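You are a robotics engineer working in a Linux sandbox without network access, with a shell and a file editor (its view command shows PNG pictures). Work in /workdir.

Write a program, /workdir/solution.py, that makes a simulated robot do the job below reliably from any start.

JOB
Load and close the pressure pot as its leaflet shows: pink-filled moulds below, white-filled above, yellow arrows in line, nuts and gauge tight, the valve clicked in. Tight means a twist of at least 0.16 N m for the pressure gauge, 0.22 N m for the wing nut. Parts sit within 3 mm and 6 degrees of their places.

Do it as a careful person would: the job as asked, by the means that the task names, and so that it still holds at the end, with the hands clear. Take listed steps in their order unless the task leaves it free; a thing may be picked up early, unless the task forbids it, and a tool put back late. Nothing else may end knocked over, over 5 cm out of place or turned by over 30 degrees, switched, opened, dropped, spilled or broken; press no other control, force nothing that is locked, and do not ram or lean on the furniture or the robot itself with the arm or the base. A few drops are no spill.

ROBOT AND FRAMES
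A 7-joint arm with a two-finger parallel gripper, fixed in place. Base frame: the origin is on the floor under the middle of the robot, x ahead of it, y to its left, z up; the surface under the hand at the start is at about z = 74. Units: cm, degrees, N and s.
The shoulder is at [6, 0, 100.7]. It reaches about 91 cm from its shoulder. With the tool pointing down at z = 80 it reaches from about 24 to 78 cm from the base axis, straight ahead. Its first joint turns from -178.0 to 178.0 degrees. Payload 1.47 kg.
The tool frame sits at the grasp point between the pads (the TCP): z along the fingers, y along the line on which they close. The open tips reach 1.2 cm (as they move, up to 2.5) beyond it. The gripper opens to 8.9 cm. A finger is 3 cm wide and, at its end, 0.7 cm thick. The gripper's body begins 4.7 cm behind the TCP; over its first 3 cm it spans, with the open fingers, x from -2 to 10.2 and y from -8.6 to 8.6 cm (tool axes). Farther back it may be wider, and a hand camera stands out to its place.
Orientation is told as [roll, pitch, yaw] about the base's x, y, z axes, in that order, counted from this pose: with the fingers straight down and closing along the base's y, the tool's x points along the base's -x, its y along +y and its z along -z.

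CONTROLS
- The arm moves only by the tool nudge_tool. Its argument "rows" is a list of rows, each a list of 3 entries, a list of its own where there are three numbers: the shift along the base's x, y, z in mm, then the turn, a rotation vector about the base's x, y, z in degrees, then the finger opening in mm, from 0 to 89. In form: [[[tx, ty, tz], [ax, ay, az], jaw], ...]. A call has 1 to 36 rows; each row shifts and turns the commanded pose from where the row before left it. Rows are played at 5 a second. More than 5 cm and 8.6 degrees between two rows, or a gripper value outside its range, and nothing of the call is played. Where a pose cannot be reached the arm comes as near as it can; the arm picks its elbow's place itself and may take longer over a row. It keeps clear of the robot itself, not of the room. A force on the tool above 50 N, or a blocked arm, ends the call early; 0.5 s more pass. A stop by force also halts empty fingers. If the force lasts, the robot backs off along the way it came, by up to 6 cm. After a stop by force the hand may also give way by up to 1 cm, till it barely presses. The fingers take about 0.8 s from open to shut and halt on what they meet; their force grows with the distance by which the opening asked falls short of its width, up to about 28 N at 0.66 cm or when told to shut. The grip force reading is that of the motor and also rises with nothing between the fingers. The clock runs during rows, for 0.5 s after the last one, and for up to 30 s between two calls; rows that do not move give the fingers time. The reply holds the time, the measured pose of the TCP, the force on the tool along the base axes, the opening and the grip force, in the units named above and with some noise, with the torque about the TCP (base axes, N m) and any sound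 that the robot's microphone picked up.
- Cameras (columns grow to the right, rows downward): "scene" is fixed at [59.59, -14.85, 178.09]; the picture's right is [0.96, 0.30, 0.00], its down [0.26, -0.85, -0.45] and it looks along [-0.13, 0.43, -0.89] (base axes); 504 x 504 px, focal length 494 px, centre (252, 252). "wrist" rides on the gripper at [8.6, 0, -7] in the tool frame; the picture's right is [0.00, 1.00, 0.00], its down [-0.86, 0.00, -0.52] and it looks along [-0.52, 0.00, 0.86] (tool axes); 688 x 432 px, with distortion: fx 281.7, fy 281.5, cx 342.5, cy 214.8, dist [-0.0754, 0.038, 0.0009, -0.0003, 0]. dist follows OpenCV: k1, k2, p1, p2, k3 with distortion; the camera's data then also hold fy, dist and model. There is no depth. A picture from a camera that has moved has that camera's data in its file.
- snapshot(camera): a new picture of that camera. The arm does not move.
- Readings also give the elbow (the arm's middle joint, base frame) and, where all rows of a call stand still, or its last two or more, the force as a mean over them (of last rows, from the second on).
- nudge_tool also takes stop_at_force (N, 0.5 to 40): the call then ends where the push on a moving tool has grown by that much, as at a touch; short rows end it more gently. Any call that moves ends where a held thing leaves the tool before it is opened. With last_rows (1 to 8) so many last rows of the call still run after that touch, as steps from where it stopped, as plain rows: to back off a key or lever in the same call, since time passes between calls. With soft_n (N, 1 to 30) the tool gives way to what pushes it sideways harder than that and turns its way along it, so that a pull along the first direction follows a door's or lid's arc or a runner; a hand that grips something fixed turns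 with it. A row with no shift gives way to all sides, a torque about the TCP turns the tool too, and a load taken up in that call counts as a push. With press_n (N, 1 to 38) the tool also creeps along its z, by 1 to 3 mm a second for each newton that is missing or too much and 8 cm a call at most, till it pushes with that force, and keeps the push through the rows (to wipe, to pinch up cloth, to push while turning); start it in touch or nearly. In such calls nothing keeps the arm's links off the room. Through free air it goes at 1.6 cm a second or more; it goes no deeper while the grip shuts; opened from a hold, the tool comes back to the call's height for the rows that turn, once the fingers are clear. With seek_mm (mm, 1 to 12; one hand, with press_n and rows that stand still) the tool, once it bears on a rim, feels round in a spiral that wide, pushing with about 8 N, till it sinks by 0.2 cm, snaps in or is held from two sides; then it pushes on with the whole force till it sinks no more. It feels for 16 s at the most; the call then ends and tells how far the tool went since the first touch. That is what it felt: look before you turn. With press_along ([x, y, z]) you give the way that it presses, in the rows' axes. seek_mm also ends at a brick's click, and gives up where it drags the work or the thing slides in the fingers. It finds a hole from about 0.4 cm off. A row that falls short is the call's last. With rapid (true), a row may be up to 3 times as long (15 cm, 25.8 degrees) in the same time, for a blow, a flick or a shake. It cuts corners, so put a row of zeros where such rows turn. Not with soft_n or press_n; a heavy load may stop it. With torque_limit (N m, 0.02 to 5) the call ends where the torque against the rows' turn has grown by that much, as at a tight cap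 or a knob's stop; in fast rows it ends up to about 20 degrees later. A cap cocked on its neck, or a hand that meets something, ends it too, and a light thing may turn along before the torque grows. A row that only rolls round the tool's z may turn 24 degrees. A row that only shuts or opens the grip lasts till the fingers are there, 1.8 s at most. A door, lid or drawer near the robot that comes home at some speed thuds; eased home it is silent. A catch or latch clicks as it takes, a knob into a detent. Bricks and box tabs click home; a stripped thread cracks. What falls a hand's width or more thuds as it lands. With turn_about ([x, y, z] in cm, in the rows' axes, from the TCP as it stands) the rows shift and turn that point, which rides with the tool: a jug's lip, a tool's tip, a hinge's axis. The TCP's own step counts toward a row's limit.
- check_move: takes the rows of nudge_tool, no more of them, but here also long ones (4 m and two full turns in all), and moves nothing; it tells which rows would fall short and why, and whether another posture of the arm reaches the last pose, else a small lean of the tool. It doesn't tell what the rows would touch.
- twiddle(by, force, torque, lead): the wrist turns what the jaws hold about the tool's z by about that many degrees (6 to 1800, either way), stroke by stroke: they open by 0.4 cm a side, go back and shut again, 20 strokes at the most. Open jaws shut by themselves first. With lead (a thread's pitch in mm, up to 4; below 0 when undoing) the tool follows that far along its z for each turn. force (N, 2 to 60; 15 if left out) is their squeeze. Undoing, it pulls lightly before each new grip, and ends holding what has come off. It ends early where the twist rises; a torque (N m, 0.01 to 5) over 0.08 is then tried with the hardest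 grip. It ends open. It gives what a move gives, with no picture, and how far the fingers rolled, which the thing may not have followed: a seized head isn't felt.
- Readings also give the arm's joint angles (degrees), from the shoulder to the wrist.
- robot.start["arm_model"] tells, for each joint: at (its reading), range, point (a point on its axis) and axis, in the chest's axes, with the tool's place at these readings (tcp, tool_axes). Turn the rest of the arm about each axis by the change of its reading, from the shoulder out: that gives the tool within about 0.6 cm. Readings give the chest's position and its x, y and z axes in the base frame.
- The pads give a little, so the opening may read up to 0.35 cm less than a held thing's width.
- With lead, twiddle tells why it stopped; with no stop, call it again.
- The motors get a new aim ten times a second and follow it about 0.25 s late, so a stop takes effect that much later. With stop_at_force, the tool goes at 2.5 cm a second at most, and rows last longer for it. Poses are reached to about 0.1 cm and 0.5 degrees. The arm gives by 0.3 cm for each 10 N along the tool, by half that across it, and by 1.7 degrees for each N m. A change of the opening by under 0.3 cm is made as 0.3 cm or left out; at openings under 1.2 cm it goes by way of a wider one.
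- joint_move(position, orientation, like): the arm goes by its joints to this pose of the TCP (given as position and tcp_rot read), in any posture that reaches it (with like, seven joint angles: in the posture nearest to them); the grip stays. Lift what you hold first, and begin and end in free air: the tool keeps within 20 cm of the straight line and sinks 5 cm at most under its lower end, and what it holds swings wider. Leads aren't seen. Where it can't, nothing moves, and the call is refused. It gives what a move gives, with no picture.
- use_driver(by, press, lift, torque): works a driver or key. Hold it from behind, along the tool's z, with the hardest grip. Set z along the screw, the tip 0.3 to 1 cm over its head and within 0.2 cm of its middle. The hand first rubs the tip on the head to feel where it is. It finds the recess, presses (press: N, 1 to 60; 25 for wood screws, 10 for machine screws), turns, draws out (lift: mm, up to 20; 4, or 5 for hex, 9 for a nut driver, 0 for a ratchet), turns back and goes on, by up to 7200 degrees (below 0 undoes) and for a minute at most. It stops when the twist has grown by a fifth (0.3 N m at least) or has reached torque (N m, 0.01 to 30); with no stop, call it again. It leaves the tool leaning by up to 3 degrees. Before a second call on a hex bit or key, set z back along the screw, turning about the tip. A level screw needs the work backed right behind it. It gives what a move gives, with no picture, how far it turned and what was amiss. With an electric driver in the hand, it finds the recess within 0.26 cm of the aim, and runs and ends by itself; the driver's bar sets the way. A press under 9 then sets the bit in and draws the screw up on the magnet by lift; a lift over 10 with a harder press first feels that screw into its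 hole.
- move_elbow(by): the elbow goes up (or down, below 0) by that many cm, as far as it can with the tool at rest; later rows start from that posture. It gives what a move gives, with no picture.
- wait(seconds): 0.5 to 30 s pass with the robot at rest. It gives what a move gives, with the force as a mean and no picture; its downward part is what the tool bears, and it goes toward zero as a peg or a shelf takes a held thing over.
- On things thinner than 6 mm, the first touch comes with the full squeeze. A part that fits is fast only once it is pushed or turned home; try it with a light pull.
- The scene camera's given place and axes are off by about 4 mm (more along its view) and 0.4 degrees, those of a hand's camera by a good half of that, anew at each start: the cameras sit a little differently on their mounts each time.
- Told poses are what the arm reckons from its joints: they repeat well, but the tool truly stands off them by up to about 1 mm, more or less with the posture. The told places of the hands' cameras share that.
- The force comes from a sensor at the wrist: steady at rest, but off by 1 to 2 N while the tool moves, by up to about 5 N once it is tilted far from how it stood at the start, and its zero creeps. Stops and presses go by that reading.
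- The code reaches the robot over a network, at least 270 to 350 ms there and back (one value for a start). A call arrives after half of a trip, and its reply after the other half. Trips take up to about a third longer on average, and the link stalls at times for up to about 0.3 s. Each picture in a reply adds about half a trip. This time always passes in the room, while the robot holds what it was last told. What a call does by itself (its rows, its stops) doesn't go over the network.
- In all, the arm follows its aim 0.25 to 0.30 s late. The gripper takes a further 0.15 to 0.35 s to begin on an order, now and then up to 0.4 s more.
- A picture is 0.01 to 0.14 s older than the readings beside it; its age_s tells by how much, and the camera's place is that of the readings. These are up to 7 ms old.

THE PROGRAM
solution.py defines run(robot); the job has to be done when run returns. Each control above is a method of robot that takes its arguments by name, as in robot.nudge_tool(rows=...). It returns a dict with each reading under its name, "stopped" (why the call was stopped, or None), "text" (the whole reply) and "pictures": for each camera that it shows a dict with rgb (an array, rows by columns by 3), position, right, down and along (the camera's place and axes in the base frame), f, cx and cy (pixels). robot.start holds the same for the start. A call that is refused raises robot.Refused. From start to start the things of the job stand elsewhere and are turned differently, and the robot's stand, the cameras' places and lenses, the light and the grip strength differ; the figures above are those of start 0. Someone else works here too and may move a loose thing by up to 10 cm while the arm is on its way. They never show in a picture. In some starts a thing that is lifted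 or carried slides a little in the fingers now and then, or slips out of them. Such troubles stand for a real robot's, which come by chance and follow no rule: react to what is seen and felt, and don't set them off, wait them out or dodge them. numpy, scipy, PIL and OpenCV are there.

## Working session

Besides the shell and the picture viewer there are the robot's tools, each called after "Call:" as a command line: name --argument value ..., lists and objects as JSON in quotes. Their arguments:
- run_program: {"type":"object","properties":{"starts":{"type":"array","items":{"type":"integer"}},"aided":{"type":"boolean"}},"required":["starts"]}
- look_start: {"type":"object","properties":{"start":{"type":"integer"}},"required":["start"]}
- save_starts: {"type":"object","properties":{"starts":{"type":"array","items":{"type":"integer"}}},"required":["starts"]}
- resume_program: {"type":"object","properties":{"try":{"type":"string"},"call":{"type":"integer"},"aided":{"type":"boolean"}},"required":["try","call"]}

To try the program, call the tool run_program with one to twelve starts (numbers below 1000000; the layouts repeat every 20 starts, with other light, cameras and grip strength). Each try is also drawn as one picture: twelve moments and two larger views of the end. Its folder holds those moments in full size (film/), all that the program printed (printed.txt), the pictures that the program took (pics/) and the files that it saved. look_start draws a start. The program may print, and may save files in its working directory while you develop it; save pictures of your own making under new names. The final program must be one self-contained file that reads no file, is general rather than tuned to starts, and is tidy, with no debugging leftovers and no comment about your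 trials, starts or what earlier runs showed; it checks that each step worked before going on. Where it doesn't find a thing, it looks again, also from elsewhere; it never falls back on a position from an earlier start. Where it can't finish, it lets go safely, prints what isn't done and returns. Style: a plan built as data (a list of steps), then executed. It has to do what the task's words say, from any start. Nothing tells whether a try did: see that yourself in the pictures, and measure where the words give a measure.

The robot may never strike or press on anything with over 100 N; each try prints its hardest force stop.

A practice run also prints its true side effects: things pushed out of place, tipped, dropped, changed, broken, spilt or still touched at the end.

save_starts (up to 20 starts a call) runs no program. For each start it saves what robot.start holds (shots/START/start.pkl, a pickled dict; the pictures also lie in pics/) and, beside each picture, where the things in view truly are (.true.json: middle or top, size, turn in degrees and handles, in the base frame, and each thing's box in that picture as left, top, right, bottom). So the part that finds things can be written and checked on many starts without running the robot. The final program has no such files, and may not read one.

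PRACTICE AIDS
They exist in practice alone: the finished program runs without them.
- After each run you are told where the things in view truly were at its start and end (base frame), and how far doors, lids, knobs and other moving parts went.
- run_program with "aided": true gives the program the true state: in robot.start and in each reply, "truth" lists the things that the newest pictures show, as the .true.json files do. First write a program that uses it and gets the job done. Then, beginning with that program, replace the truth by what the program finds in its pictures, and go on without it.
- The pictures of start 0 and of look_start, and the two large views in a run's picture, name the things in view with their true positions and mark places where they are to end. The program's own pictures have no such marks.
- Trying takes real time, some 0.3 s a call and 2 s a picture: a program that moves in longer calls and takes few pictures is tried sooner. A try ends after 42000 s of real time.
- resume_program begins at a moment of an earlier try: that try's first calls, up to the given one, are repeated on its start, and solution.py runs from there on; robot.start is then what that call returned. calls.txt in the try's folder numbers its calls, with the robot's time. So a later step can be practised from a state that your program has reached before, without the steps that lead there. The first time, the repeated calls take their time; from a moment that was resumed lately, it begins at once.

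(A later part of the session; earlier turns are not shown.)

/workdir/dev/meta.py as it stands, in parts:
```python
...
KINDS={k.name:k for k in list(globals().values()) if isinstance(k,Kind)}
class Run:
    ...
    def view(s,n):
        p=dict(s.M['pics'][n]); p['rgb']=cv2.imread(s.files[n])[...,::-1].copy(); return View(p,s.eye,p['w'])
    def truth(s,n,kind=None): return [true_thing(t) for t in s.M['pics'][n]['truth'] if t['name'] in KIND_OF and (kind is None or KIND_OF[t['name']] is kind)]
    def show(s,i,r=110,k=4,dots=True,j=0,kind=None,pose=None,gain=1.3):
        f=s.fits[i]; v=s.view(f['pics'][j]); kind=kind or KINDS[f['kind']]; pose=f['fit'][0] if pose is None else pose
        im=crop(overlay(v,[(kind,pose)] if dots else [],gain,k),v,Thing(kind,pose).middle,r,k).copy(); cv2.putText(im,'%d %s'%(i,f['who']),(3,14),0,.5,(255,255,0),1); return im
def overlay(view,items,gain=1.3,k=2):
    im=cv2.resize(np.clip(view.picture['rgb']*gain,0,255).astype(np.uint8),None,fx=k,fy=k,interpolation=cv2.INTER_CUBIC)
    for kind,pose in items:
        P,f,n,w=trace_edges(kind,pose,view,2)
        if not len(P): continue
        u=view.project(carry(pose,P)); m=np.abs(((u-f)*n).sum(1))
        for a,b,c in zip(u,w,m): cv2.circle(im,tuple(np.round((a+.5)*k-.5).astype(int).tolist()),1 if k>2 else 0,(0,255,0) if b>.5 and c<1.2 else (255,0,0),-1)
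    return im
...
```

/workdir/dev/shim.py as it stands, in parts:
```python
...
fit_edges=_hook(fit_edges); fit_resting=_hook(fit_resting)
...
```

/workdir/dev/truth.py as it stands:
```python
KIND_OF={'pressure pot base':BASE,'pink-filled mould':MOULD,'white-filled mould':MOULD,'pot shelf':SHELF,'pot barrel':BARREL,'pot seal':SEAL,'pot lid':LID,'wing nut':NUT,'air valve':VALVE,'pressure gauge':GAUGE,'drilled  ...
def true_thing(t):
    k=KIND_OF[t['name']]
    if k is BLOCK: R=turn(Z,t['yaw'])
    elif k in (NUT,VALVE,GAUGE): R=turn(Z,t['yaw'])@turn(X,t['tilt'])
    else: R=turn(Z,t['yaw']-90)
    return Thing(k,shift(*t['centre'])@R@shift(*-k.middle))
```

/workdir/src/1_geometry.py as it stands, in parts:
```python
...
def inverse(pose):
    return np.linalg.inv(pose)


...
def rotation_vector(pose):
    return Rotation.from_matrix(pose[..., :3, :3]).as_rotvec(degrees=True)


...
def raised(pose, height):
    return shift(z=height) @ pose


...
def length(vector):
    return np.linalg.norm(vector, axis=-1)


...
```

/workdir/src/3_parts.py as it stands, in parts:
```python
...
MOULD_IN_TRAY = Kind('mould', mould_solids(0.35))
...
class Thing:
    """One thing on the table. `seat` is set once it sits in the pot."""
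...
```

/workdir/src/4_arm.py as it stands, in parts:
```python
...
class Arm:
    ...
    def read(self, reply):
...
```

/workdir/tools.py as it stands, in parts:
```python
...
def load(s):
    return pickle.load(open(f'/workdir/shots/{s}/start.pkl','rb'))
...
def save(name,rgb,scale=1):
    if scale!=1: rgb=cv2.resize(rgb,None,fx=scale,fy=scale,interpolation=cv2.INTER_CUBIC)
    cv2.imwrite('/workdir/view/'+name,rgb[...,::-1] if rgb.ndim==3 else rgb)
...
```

```bash
cd /workdir && cat > dev/slides.py <<'E'
exec(open('/workdir/dev/meta.py').read())
for d in sorted(sum([glob.glob(f'/workdir/runs/{p}*') for p in RUNS],[])):
    F=[(i,f) for i,f in enumerate(pickle.load(open(d+'/meta.pkl','rb'))['fits']) if f['who']=='sight']
    for (i,a),(_,b) in zip(F[::2],F[1::2]):
        e=a['err']
        if a['fit'][1]<.46 or e is not None and length(e[:3])>.33:
            q=lambda f:'s%.2f err%s'%(f['fit'][1],None if f['err'] is None else f['err'].round(2).tolist())
            print(d.split('/')[-1][4:],a['step'],i,a['kind'],q(a),'| slid',q(b),'rot',rotation_vector(b['fit'][0]@inverse(b['pose'])).round(0).tolist())
E
(echo "RUNS=['022']"; cat dev/slides.py) | dev/v
```

```text
start0 2 10 mould s0.39 err[0.01, -0.01, -0.02, -0.33] | slid s0.43 err[0.03, -0.02, -0.01, -0.22] rot [-0.0, -0.0, -0.0]
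start1 9 63 seal s0.22 err[-0.01, -0.1, 0.54, 0.0] | slid s0.35 err[0.02, -0.09, 0.26, 0.0] rot [0.0, -3.0, -0.0]
start1 9 66 seal s0.23 err[0.02, -0.06, 0.47, 0.0] | slid s0.32 err[0.04, -0.05, 0.24, 0.0] rot [-0.0, -3.0, -0.0]
start1 9 69 seal s0.38 err[0.04, -0.0, -0.29, 0.0] | slid s0.53 err[0.06, 0.03, -0.48, 0.0] rot [-2.0, -2.0, -0.0]
start1 9 72 seal s0.37 err[0.09, -0.07, -0.26, 0.0] | slid s0.57 err[0.1, -0.04, -0.42, 0.0] rot [-2.0, -2.0, -0.0]
start1 22 180 valve s0.16 err[0.02, -0.01, 0.29, 0.0] | slid s0.64 err[0.03, 0.08, -0.12, 0.0] rot [2.0, -0.0, -0.0]
start13 2 9 mould s0.38 err[0.11, -0.06, -0.05, -0.18] | slid s0.53 err[0.12, -0.09, -0.04, -0.21] rot [0.0, 0.0, -0.0]
start13 15 125 wing nut s0.24 err[-0.17, -0.02, 0.03, -0.63] | slid s0.50 err[-0.15, 0.17, 0.39, -1.4] rot [-6.0, 6.0, -1.0]
start13 15 128 wing nut s0.61 err[-0.21, 0.12, 0.33, -0.85] | slid s0.63 err[-0.16, 0.16, 0.57, -0.74] rot [3.0, -3.0, 0.0]
start13 24 178 gauge s0.27 err[-0.05, -0.05, 0.24, 0.0] | slid s0.74 err[0.0, -0.11, 0.03, 0.0] rot [2.0, 2.0, -0.0]
start2 2 8 mould s0.36 err[-0.03, -0.0, 0.02, -0.63] | slid s0.38 err[-0.02, -0.0, -0.02, -0.65] rot [-0.0, -0.0, -0.0]
start2 4 29 shelf s0.19 err[0.13, 0.08, 0.47, 1.32] | slid s0.74 err[0.12, 0.0, 0.01, -0.5] rot [-0.0, 0.0, -2.0]
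start2 17 173 wing nut s0.36 err[-0.18, 0.17, -0.9, -2.06] | slid s0.44 err[-0.15, 0.13, -1.12, -0.98] rot [-2.0, -1.0, 1.0]
start2 17 175 wing nut s0.36 err[-0.14, 0.11, -0.93, -1.47] | slid s0.51 err[-0.32, 0.25, -0.9, -1.25] rot [3.0, 4.0, 0.0]
start3 3 21 mould s0.37 err[-0.06, 0.0, -0.05, -0.37] | slid s0.50 err[-0.12, 0.03, 0.04, -0.15] rot [0.0, 0.0, 0.0]
start4 2 6 mould s0.43 err[-0.06, 0.07, -0.0, 0.23] | slid s0.52 err[-0.08, 0.09, 0.04, 0.07] rot [0.0, -0.0, 0.0]
start4 2 8 mould s0.40 err[0.1, -0.03, 0.26, 0.64] | slid s0.48 err[-0.04, 0.04, 0.03, 0.43] rot [0.0, -0.0, 0.0]
start4 3 17 mould s0.44 err[-0.04, 0.02, -0.01, -0.06] | slid s0.48 err[-0.01, 0.02, 0.08, -0.05] rot [-0.0, -1.0, -0.0]
start4 9 58 seal s0.42 err[0.07, -0.07, -0.03, 0.0] | slid s0.68 err[-0.12, 0.06, -0.03, 0.0] rot [-0.0, -0.0, 0.0]
start4 10 69 lid s0.21 err[-0.0, -0.02, 0.71, 0.48] | slid s0.97 err[-0.11, 0.09, 0.02, 0.26] rot [1.0, 0.0, 0.0]
start4 22 163 valve s0.23 err[-0.0, -0.12, 0.6, 0.0] | slid s0.78 err[-0.07, -0.01, 0.06, 0.0] rot [0.0, 1.0, 0.0]
start4 24 178 gauge s0.04 err[-0.02, -0.07, 0.75, 0.0] | slid s0.47 err[-0.19, 0.29, 0.66, 0.0] rot [-4.0, -2.0, 0.0]
start6 2 13 mould s0.44 err[0.1, -0.1, 0.02, 0.69] | slid s0.57 err[0.11, -0.09, 0.14, 0.5] rot [1.0, 0.0, -0.0]
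start6 3 21 mould s0.46 err[0.14, -0.13, -0.05, 0.27] | slid s0.50 err[0.07, -0.08, 0.07, -0.09] rot [-0.0, 0.0, -0.0]
start6 3 23 mould s0.12 err[-0.09, 0.03, 0.39, 0.22] | slid s0.67 err[0.06, -0.11, 0.11, 0.19] rot [-0.0, 0.0, -0.0]
start6 9 81 seal s0.37 err[0.08, -0.09, -0.1, 0.0] | slid s0.44 err[0.07, -0.12, -0.27, 0.0] rot [-3.0, -2.0, 0.0]
start6 13 118 wing nut s0.50 err[-0.15, -0.3, 0.02, -0.18] | slid s0.84 err[0.18, -0.01, 0.44, -0.3] rot [-2.0, 3.0, -0.0]
start7 2 9 mould s0.40 err[-0.04, -0.02, -0.03, 0.74] | slid s0.44 err[-0.07, -0.03, -0.11, 0.84] rot [-0.0, 0.0, 1.0]
start7 3 20 mould s0.33 err[0.03, 0.09, -0.03, 0.63] | slid s0.40 err[-0.0, 0.09, 0.0, 0.61] rot [1.0, -0.0, 0.0]
start7 15 129 wing nut s0.42 err[-0.02, -0.03, 0.01, 5.29] | slid s0.42 err[0.01, 0.08, -0.25, 2.77] rot [11.0, -12.0, -3.0]
start7 22 169 valve s0.14 err[-0.06, -0.01, 0.18, 0.0] | slid s0.73 err[-0.06, 0.06, -0.11, 0.0] rot [-1.0, 2.0, 1.0]
```

```bash
cd /workdir && dev/v <<'E'
exec(open('/workdir/dev/meta.py').read())
a,b,c=Run('022_start2'),Run('022_start6'),Run('022_start4')
i=[i for i,f in enumerate(a.fits) if f['who']=='inspect'][0]
full=lambda r,i: overlay(r.view(r.fits[i]['pics'][0]),[(KINDS[r.fits[i]['kind']],r.fits[i]['fit'][0])],1.1,3)
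T.save('a.png',np.vstack([np.hstack([a.show(8,330,3,gain=1.1),a.show(i,330,6,kind=MOULD_IN_TRAY,gain=1.1)]),cv2.resize(full(b,81)[:900],(1320,576),interpolation=cv2.INTER_AREA)]))
print([ (t['name'],t['size']) for t in T.truth(0) if t['name'] in KIND_OF and 'nut' not in t['name']])
E
```

```text
[('pressure pot base', [18.4, 17.2, 10.8]), ('pot shelf', [13.2, 13.2, 5.8]), ('pink-filled mould', [8.3, 3.9, 1.6]), ('pink-filled mould', [8.3, 3.9, 1.6]), ('white-filled mould', [8.3, 3.9, 1.6]), ('white-filled mould', [8.3, 3.9, 1.6]), ('pot barrel', [15.2, 15.2, 7.5]), ('pot seal', [16.4, 16.4, 1.1]), ('pot lid', [18.4, 16.0, 2.9]), ('pressure gauge', [4.2, 4.2, 3.7]), ('air valve', [2.2, 2.2, 3.9]), ('drilled block', [12.0, 5.0, 1.8])]
```

View /workdir/view/a.png

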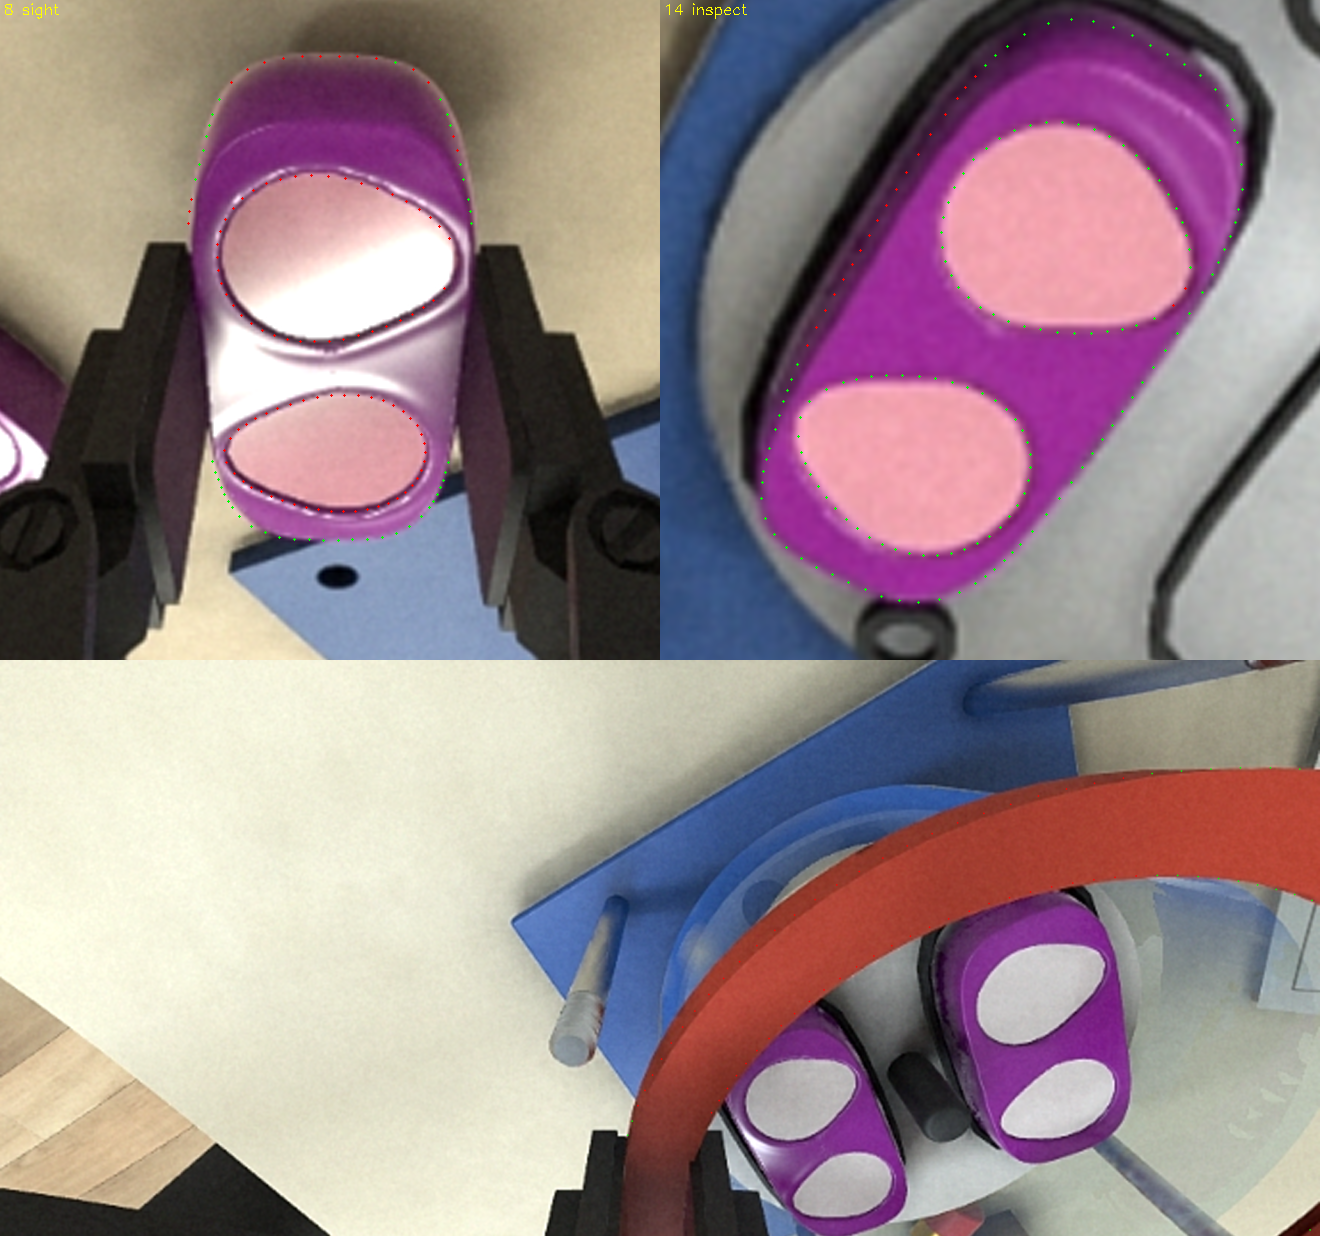

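```bash
cd /workdir && dev/v <<'E'
exec(open('/workdir/dev/meta.py').read())
for s in (0,2,3,4,5,6,7,13,15,'1'):
    r=Run(f'022_start{s}'); F=[(i,f) for i,f in enumerate(r.fits) if f['who']=='sight']
    for (i,a),(_,b) in zip(F[::2],F[1::2]):
        if a['fit'][1]>.5 or a['err'] is None: continue
        k=KINDS[a['kind']]; v=r.view(a['pics'][0]); true=Thing(k,a['fit'][0]).middle-a['err'][:3]; out=[]
        for play in ((.12,.03,.12,1,6,1),(.06,.03,.06,.7,3,.7)):
            fs=[fit_edges(k,raised(a['pose'],-d),[v],play,raised(a['args'][1],-d),(7,4,2.5,2)) for d in (0,.25,.5,.75,1)]
            j=int(np.argmax([f.support for f in fs])); out.append('%d s%.2f %s'%(j,fs[j].support,(Thing(k,fs[j].pose).middle-true).round(1).tolist()))
        if length(a['err'][:3])>.2 or fs[j].support>a['fit'][1]+.15: print(s,i,k.name,'s%.2f'%a['fit'][1],a['err'][:3].round(1).tolist(),'|',' | '.join(out))
E
```

```text
0 165 valve s0.48 [0.0, -0.3, 0.1] | 1 s0.72 [0.1, -0.1, -0.2] | 1 s0.67 [0.1, -0.1, -0.2]
2 29 shelf s0.19 [0.1, 0.1, 0.5] | 2 s0.74 [0.1, 0.0, 0.0] | 2 s0.74 [0.1, 0.0, -0.0]
2 173 wing nut s0.36 [-0.2, 0.2, -0.9] | 1 s0.50 [-0.1, 0.1, -1.2] | 2 s0.48 [-0.1, 0.0, -1.3]
2 175 wing nut s0.36 [-0.1, 0.1, -0.9] | 1 s0.64 [-0.1, 0.1, -1.2] | 0 s0.52 [-0.1, 0.1, -1.0]
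4 8 mould s0.40 [0.1, -0.0, 0.3] | 0 s0.51 [0.0, 0.0, 0.1] | 1 s0.49 [0.0, 0.0, 0.1]
4 58 seal s0.42 [0.1, -0.1, -0.0] | 0 s0.70 [-0.1, 0.1, -0.0] | 0 s0.69 [-0.1, 0.1, -0.0]
4 60 seal s0.46 [0.2, 0.0, 0.0] | 0 s0.49 [0.2, 0.0, 0.0] | 0 s0.46 [0.2, 0.0, 0.0]
4 69 lid s0.21 [-0.0, -0.0, 0.7] | 4 s0.97 [-0.1, 0.1, 0.0] | 4 s0.97 [-0.1, 0.1, 0.0]
4 163 valve s0.23 [-0.0, -0.1, 0.6] | 3 s0.78 [-0.1, 0.0, 0.0] | 3 s0.78 [-0.1, -0.0, 0.0]
4 178 gauge s0.04 [-0.0, -0.1, 0.7] | 4 s0.82 [-0.1, -0.1, -0.1] | 4 s0.83 [-0.0, -0.1, -0.2]
6 21 mould s0.46 [0.1, -0.1, -0.1] | 0 s0.51 [0.1, -0.1, 0.0] | 0 s0.51 [0.1, -0.1, -0.0]
6 23 mould s0.12 [-0.1, 0.0, 0.4] | 0 s0.67 [0.1, -0.1, 0.1] | 1 s0.64 [0.0, -0.1, 0.0]
6 81 seal s0.37 [0.1, -0.1, -0.1] | 0 s0.59 [0.1, -0.1, -0.0] | 0 s0.59 [0.1, -0.1, -0.1]
6 92 lid s0.48 [-0.0, -0.1, 0.0] | 1 s0.91 [0.0, -0.1, 0.1] | 0 s0.91 [0.0, -0.1, 0.1]
6 104 wing nut s0.49 [0.1, -0.2, -0.1] | 0 s0.87 [0.2, -0.1, 0.0] | 1 s0.66 [0.3, -0.3, -0.1]
7 129 wing nut s0.42 [-0.0, -0.0, 0.0] | 1 s0.69 [-0.1, -0.0, -0.1] | 1 s0.64 [-0.1, -0.0, -0.1]
7 169 valve s0.14 [-0.1, -0.0, 0.2] | 1 s0.74 [-0.1, 0.0, -0.1] | 1 s0.74 [-0.1, 0.0, -0.1]
13 125 wing nut s0.24 [-0.2, -0.0, 0.0] | 0 s0.87 [0.1, -0.1, -0.0] | 0 s0.85 [0.1, -0.1, -0.0]
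13 178 gauge s0.27 [-0.0, -0.1, 0.2] | 1 s0.76 [0.0, -0.1, 0.0] | 1 s0.71 [0.0, -0.1, 0.0]
15 194 valve s0.49 [-0.2, 0.0, 0.0] | 0 s0.78 [-0.1, 0.0, -0.0] | 0 s0.77 [-0.1, 0.0, 0.0]
1 63 seal s0.22 [-0.0, -0.1, 0.5] | 4 s0.43 [0.1, -0.0, -0.5] | 4 s0.37 [0.2, -0.0, -0.4]
1 66 seal s0.23 [0.0, -0.1, 0.5] | 4 s0.41 [0.2, -0.0, -0.6] | 4 s0.36 [0.2, -0.0, -0.5]
1 69 seal s0.38 [0.0, -0.0, -0.3] | 2 s0.53 [0.1, 0.0, -0.5] | 2 s0.53 [0.1, 0.0, -0.5]
1 72 seal s0.37 [0.1, -0.1, -0.3] | 1 s0.57 [0.1, -0.0, -0.4] | 2 s0.55 [0.1, -0.1, -0.4]
1 180 valve s0.16 [0.0, -0.0, 0.3] | 3 s0.65 [-0.0, -0.1, -0.2] | 2 s0.64 [0.0, -0.0, -0.2]
1 205 gauge s0.48 [-0.2, 0.1, -0.1] | 2 s1.00 [-0.0, 0.1, -0.1] | 0 s0.88 [-0.1, 0.1, -0.1]
```

```bash
cd /workdir && ls -la . src dev && wc -l src/*.py && cat src/1_geometry.py src/2_shapes.py
```

```text
.:
total 152
drwxr-xr-x  9 agent agent   4096 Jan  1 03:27 .
drwxr-xr-x 22 root  root    4096 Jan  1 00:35 ..
drwxr-xr-x  2 agent agent   4096 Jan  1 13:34 dev
drwxr-xr-x  2 agent agent   4096 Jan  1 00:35 pics
drwxr-xr-x 47 agent agent   4096 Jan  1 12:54 runs
drwxr-xr-x 22 agent agent   4096 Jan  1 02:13 shots
-rw-r--r--  1 agent agent 111640 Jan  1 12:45 solution.py
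drwxr-xr-x  2 agent agent   4096 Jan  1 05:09 src
drwxr-xr-x  3 agent agent   4096 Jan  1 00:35 start0
-rw-r--r--  1 agent agent   2604 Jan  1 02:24 tools.py
drwxr-xr-x  2 agent agent   4096 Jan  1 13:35 view

dev:
total 172
drwxr-xr-x 2 agent agent 4096 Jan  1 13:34 .
drwxr-xr-x 9 agent agent 4096 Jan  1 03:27 ..
-rwxr-xr-x 1 agent agent  829 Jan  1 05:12 build.py
-rw-r--r-- 1 agent agent 1701 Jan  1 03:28 collect.py
-rw-r--r-- 1 agent agent 3880 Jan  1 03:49 data.py
-rw-r--r-- 1 agent agent  346 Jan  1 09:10 ed.py
-rw-r--r-- 1 agent agent  722 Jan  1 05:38 findtest.py
-rw-r--r-- 1 agent agent 1573 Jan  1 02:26 g0.pkl
-rw-r--r-- 1 agent agent 1536 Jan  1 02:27 g1.pkl
-rw-r--r-- 1 agent agent  698 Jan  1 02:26 geo2.py
-rw-r--r-- 1 agent agent 6685 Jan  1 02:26 geo_fit.py
-rw-r--r-- 1 agent agent  278 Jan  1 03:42 leaf1.pkl
-rw-r--r-- 1 agent agent  278 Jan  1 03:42 leaf11.pkl
-rw-r--r-- 1 agent agent  278 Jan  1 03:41 leaf13.pkl
-rw-r--r-- 1 agent agent  278 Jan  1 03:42 leaf17.pkl
-rw-r--r-- 1 agent agent  278 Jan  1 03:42 leaf18.pkl
-rw-r--r-- 1 agent agent  278 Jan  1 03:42 leaf2.pkl
-rw-r--r-- 1 agent agent  278 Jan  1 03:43 leaf3.pkl
-rw-r--r-- 1 agent agent  278 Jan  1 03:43 leaf4.pkl
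-rw-r--r-- 1 agent agent  278 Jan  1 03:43 leaf5.pkl
-rw-r--r-- 1 agent agent  278 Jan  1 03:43 leaf7.pkl
-rw-r--r-- 1 agent agent  278 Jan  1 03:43 leaf8.pkl
-rw-r--r-- 1 agent agent  278 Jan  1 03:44 leaf9.pkl
-rwxr-xr-x 1 agent agent  646 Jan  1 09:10 lg
-rwxr-xr-x 1 agent agent  169 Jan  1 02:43 lg.sh
-rw-r--r-- 1 agent agent 1866 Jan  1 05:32 meta.py
-rw-r--r-- 1 agent agent  451 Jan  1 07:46 moves.py
-rw-r--r-- 1 agent agent 2293 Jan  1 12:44 nutfit.py
-rw-r--r-- 1 agent agent  926 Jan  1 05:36 nutobs.py
-rw-r--r-- 1 agent agent 1695 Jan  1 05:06 plan.py
-rw-r--r-- 1 agent agent 7152 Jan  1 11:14 shim.py
-rw-r--r-- 1 agent agent  611 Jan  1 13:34 slides.py
-rw-r--r-- 1 agent agent 1228 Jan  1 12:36 slips.py
-rw-r--r-- 1 agent agent  134 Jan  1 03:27 src.py
-rw-r--r-- 1 agent agent  478 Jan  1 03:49 truth.py
-rwxr-xr-x 1 agent agent  296 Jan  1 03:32 v
-rw-r--r-- 1 agent agent 1122 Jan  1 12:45 x_catch.py
-rw-r--r-- 1 agent agent 1898 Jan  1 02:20 x_kin.py
-rw-r--r-- 1 agent agent 4575 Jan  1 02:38 x_lib.py
-rw-r--r-- 1 agent agent 2266 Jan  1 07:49 x_tight.py

src:
total 116
drwxr-xr-x 2 agent agent  4096 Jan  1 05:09 .
drwxr-xr-x 9 agent agent  4096 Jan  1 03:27 ..
-rw-r--r-- 1 agent agent  3185 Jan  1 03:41 1_geometry.py
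-rw-r--r-- 1 agent agent  6181 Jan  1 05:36 2_shapes.py
-rw-r--r-- 1 agent agent  8876 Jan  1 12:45 3_parts.py
-rw-r--r-- 1 agent agent  7108 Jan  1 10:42 4_arm.py
-rw-r--r-- 1 agent agent 18210 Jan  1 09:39 5_vision.py
-rw-r--r-- 1 agent agent  7525 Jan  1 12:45 6_room.py
-rw-r--r-- 1 agent agent  5304 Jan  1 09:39 7_planner.py
-rw-r--r-- 1 agent agent 11588 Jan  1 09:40 8_scene.py
-rw-r--r-- 1 agent agent  7867 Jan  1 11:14 9_hand.py
-rw-r--r-- 1 agent agent  9256 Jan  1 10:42 a_fasten.py
-rw-r--r-- 1 agent agent  8116 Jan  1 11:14 b_job.py
  116 src/1_geometry.py
  140 src/2_shapes.py
  175 src/3_parts.py
  140 src/4_arm.py
  325 src/5_vision.py
  143 src/6_room.py
   92 src/7_planner.py
  212 src/8_scene.py
  160 src/9_hand.py
  162 src/a_fasten.py
  172 src/b_job.py
 1837 total
"""Load and close the pressure pot.

Poses are 4x4 matrices in the robot's base frame, in centimetres and degrees. Each part has one
shape description, from which the program finds it in pictures and keeps the hand clear of it.
The job itself is the list PLAN at the end of the file.
"""
from collections import namedtuple
from copy import copy
from functools import lru_cache

import cv2
import numpy as np
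from scipy.ndimage import binary_fill_holes, distance_transform_edt, map_coordinates
from scipy.spatial.transform import Rotation

TABLE = 74.0
X, Y, Z = np.eye(3)


class Trouble(Exception):
    """A step did not work as intended."""


# ---------------------------------------------------------------- geometry

def shift(x=0.0, y=0.0, z=0.0):
    """A translation; the arguments may be arrays."""
    x, y, z = np.broadcast_arrays(x, y, z)
    pose = np.tile(np.eye(4), x.shape + (1, 1))
    pose[..., :3, 3] = np.stack([x, y, z], -1)
    return pose


def spin(vector):
    """A rotation by a rotation vector, or by each of several."""
    vector = np.asarray(vector, float)
    pose = np.tile(np.eye(4), vector.shape[:-1] + (1, 1))
    turned = Rotation.from_rotvec(vector.reshape(-1, 3), degrees=True).as_matrix()
    pose[..., :3, :3] = turned.reshape(vector.shape[:-1] + (3, 3))
    return pose


def turn(axis, angle):
    return spin(np.multiply.outer(angle, axis))


def small_move(values):
    """The pose for three shifts and three turns."""
    return shift(*values[:3]) @ spin(values[3:])


def inverse(pose):
    return np.linalg.inv(pose)


def place_of(pose):
    return pose[..., :3, 3]


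def rotation_vector(pose):
    return Rotation.from_matrix(pose[..., :3, :3]).as_rotvec(degrees=True)


def carry(pose, points):
    """Points (n, 3) taken along by a pose, or by each of several."""
    return points @ np.swapaxes(pose[..., :3, :3], -1, -2) + pose[..., None, :3, 3]


def raised(pose, height):
    return shift(z=height) @ pose


def turned_in_place(pose, vector):
    """The pose turned about its own origin by a rotation vector in base axes."""
    result = spin(vector) @ pose
    result[..., :3, 3] = place_of(pose)
    return result


def between(start, end, count):
    """Evenly spaced poses from start (left out) to end."""
    share = np.arange(1, count + 1)[:, None] / count
    poses = spin(share * rotation_vector(end @ inverse(start))) @ start
    poses[:, :3, 3] = place_of(start) + share * (place_of(end) - place_of(start))
    return poses


def length(vector):
    return np.linalg.norm(vector, axis=-1)


def unit(vector):
    return vector / np.maximum(length(vector), 1e-9)[..., None]


def apart(one, other):
    return length(place_of(one) - place_of(other))


def angle_between(one, other):
    return np.degrees(np.arccos(np.clip(np.sum(unit(one) * unit(other), -1), -1, 1)))


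def heading(vector):
    return np.degrees(np.arctan2(vector[..., 1], vector[..., 0]))


def wrapped(angle, period=360):
    return (angle + period / 2) % period - period / 2


def grid(*axes):
    """All combinations of the given values, one flat array for each axis."""
    return [values.ravel() for values in np.meshgrid(*axes, indexing='ij')]


# ---------------------------------------------------------------- shapes

def circle(radius, x=0.0, y=0.0):
    angles = np.linspace(0, 2 * np.pi, 24 if radius < 1.5 else 72, endpoint=False)
    return np.c_[x + radius * np.cos(angles), y + radius * np.sin(angles)]


def oval(half_x, half_y, x=0.0, power=3.25):
    rays = circle(2.0) * np.sqrt([half_x, half_y])
    size = np.sum(np.abs(rays / [half_x, half_y]) ** power, 1) ** (1 / power)
    return rays / size[:, None] + [x, 0]


def egg(half_x, half_y, x, y):
    cosine, sine = circle(1.0).T
    return np.c_[x + half_x * cosine, y + half_y * sine * (1 - 0.22 * cosine)]


def rectangle(x0, x1, half_y):
    return np.array([[x0, -half_y], [x1, -half_y], [x1, half_y], [x0, half_y]], float)


def arrow(tail, point):
    return np.array([[tail, -2.25], [point, 0], [tail, 2.25]])


def along_outline(outline, spacing):
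    """Points along a closed outline, and the index of the side that each lies on."""
    sides = np.roll(outline, -1, 0) - outline
    counts = np.ceil(length(sides) / spacing).astype(int)
    side = np.repeat(np.arange(len(outline)), counts)
    share = np.concatenate([(np.arange(n) + 0.5) / n for n in counts])
    return outline[side] + share[:, None] * sides[side], side


def outward_normals(outline):
    sides = np.roll(outline, -1, 0) - outline
    return unit(np.c_[sides[:, 1], -sides[:, 0]])


def inside(outline, points):
    """Which points lie in a convex, anticlockwise outline."""
    normals = outward_normals(outline)
    return np.all(points @ normals.T <= np.sum(outline * normals, 1) + 1e-6, 1)


class Solid:
    """A prism from z0 to z1, perhaps with a hole through it.

    `edge` names the picture channel in which it is brighter than its surroundings;
    `flat` says that only its top face shows so.
    """

    def __init__(self, outline, z0, z1, colour=None, edge=None, hole=None, flat=False, frame=np.eye(4)):
        self.outline, self.hole, self.frame = np.array(outline, float), hole, frame
        self.z0, self.z1, self.colour, self.edge, self.flat = z0, z1, colour, edge, flat or z1 - z0 < 0.05
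        self.ring = hole is not None and np.ptp(hole[:, 0]) > 3

    def covers(self, points):
        covered = inside(self.outline, points)
        return covered if self.hole is None else covered & ~inside(self.hole, points)

    def blocks(self, points, camera):
        """Which of the points the solid hides from the camera, if its hole is left aside."""
        points, camera = carry(inverse(self.frame), points), carry(inverse(self.frame), camera[None])
        sides = outward_normals(self.outline)
        normals = np.vstack([np.c_[sides, np.zeros(len(sides))], Z, -Z])
        room = np.r_[np.sum(self.outline * sides, 1), self.z1, -self.z0] - 0.03 - points @ normals.T
        slope = (camera - points) @ normals.T
        meeting = room / np.where(np.abs(slope) < 1e-9, 1e-9, slope)
        return np.where(slope < 0, meeting, 0).max(1, initial=0) < np.where(slope >= 0, meeting, 1).min(1)

    def convex_pieces(self):
        """The corners of convex pieces that make up the solid."""
        flats = [self.outline]
        if self.ring:
            flats = [np.vstack([np.roll(line, -first, 0)[:4] for line in (self.outline, self.hole)])
                     for first in range(0, len(self.hole), 3)]
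        return [carry(self.frame, np.vstack([np.c_[flat, np.full(len(flat), z)] for z in (self.z0, self.z1)])) for flat in flats]

    def skin(self, spacing):
        """Points all over the surface."""
        low, high = self.outline.min(0), self.outline.max(0)
        face = np.c_[tuple(grid(*[np.arange(a + spacing / 2, b, spacing) for a, b in zip(low, high)]))]
        face = face[self.covers(face)]
        rim = [along_outline(line, spacing)[0] for line in (self.outline, self.hole) if line is not None]
        rim = np.vstack(rim + [self.outline])
        if len(self.outline) > 12:
            rim = rim[np.unique(np.round(rim / spacing * 1.5), axis=0, return_index=True)[1]]
        levels = np.linspace(self.z0, self.z1, int((self.z1 - self.z0) / spacing) + 2)
        layers = [(face, self.z0), (face, self.z1)] + [(rim, z) for z in levels]
        return carry(self.frame, np.vstack([np.c_[flat, np.full(len(flat), z)] for flat, z in layers]))


def skin_of(solids, spacing):
    return np.vstack([solid.skin(spacing) for solid in solids])


# ---------------------------------------------------------------- the hand

HAND_DOWN = np.diag([-1.0, 1.0, -1.0, 1.0])
CAMERA = shift(8.6, 0, -7) @ turn(Y, -31.1) @ turn(Z, 90)
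PAD_HALF = 1.55
WIDE_OPEN = 8.9


def tip_reach(opening):
    """How far the fingertips stand beyond the TCP; they swing on an arc."""
    return np.sqrt(5.5 ** 2 - (opening / 2 - 0.9) ** 2) - 3.0


def slab(profile, half_x, side=1):
    """A piece of the hand, from its (y, z) profile and half thickness."""
    points = np.array(profile, float) * [side, 1]
    return Solid(cv2.convexHull(points.astype(np.float32))[:, 0], -half_x, half_x, frame=spin(unit(X + Y + Z) * 120))


def finger_solids(opening):
    y, z = opening / 2, tip_reach(opening)
    pieces = [([(y, z), (y + 0.7, z), (y + 0.7, z - 4.1), (y, z - 4.1)], PAD_HALF),
              ([(y + 0.7, z - 1.0), (y + 1.25, z - 1.1), (y + 1.4, z - 4.6), (y + 0.3, z - 4.6)], 0.95),
              ([(y + 1.3, z - 3.2), (y + 3.3, z - 5.5), (5.3 + 0.84 * y, -4.7 - 0.5 * y), (5.3 + 0.84 * y, -9.6),
                (1.5, -7.6), (y + 0.3, z - 4.6)], 1.5)]
    return [slab(profile, half, side) for profile, half in pieces for side in (1, -1)]


BODY = [Solid(oval(2.6, 5.0), -7.0, -4.6), Solid(oval(3.4, 5.2), -11.0, -7.0), Solid(circle(4.3), -21.0, -11.0),
        Solid(rectangle(-5.5, -2.5, 1.8), -12.0, -8.0), Solid(rectangle(3.0, 9.5, 1.5), -12.5, -9.5),
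        Solid(rectangle(-1.4, 1.4, 1.3), -2.8, 0.2, frame=CAMERA)]


@lru_cache(None)
def hand_skin(opening):
    """Points all over the hand, closest on the fingertips."""
    fingers = finger_solids(opening)
    points = skin_of(fingers[4:] + BODY, 0.8)
    points = points[np.unique(np.round(points / 0.9), axis=0, return_index=True)[1]]
    return np.vstack([skin_of(fingers[:4], 0.6), points])
```

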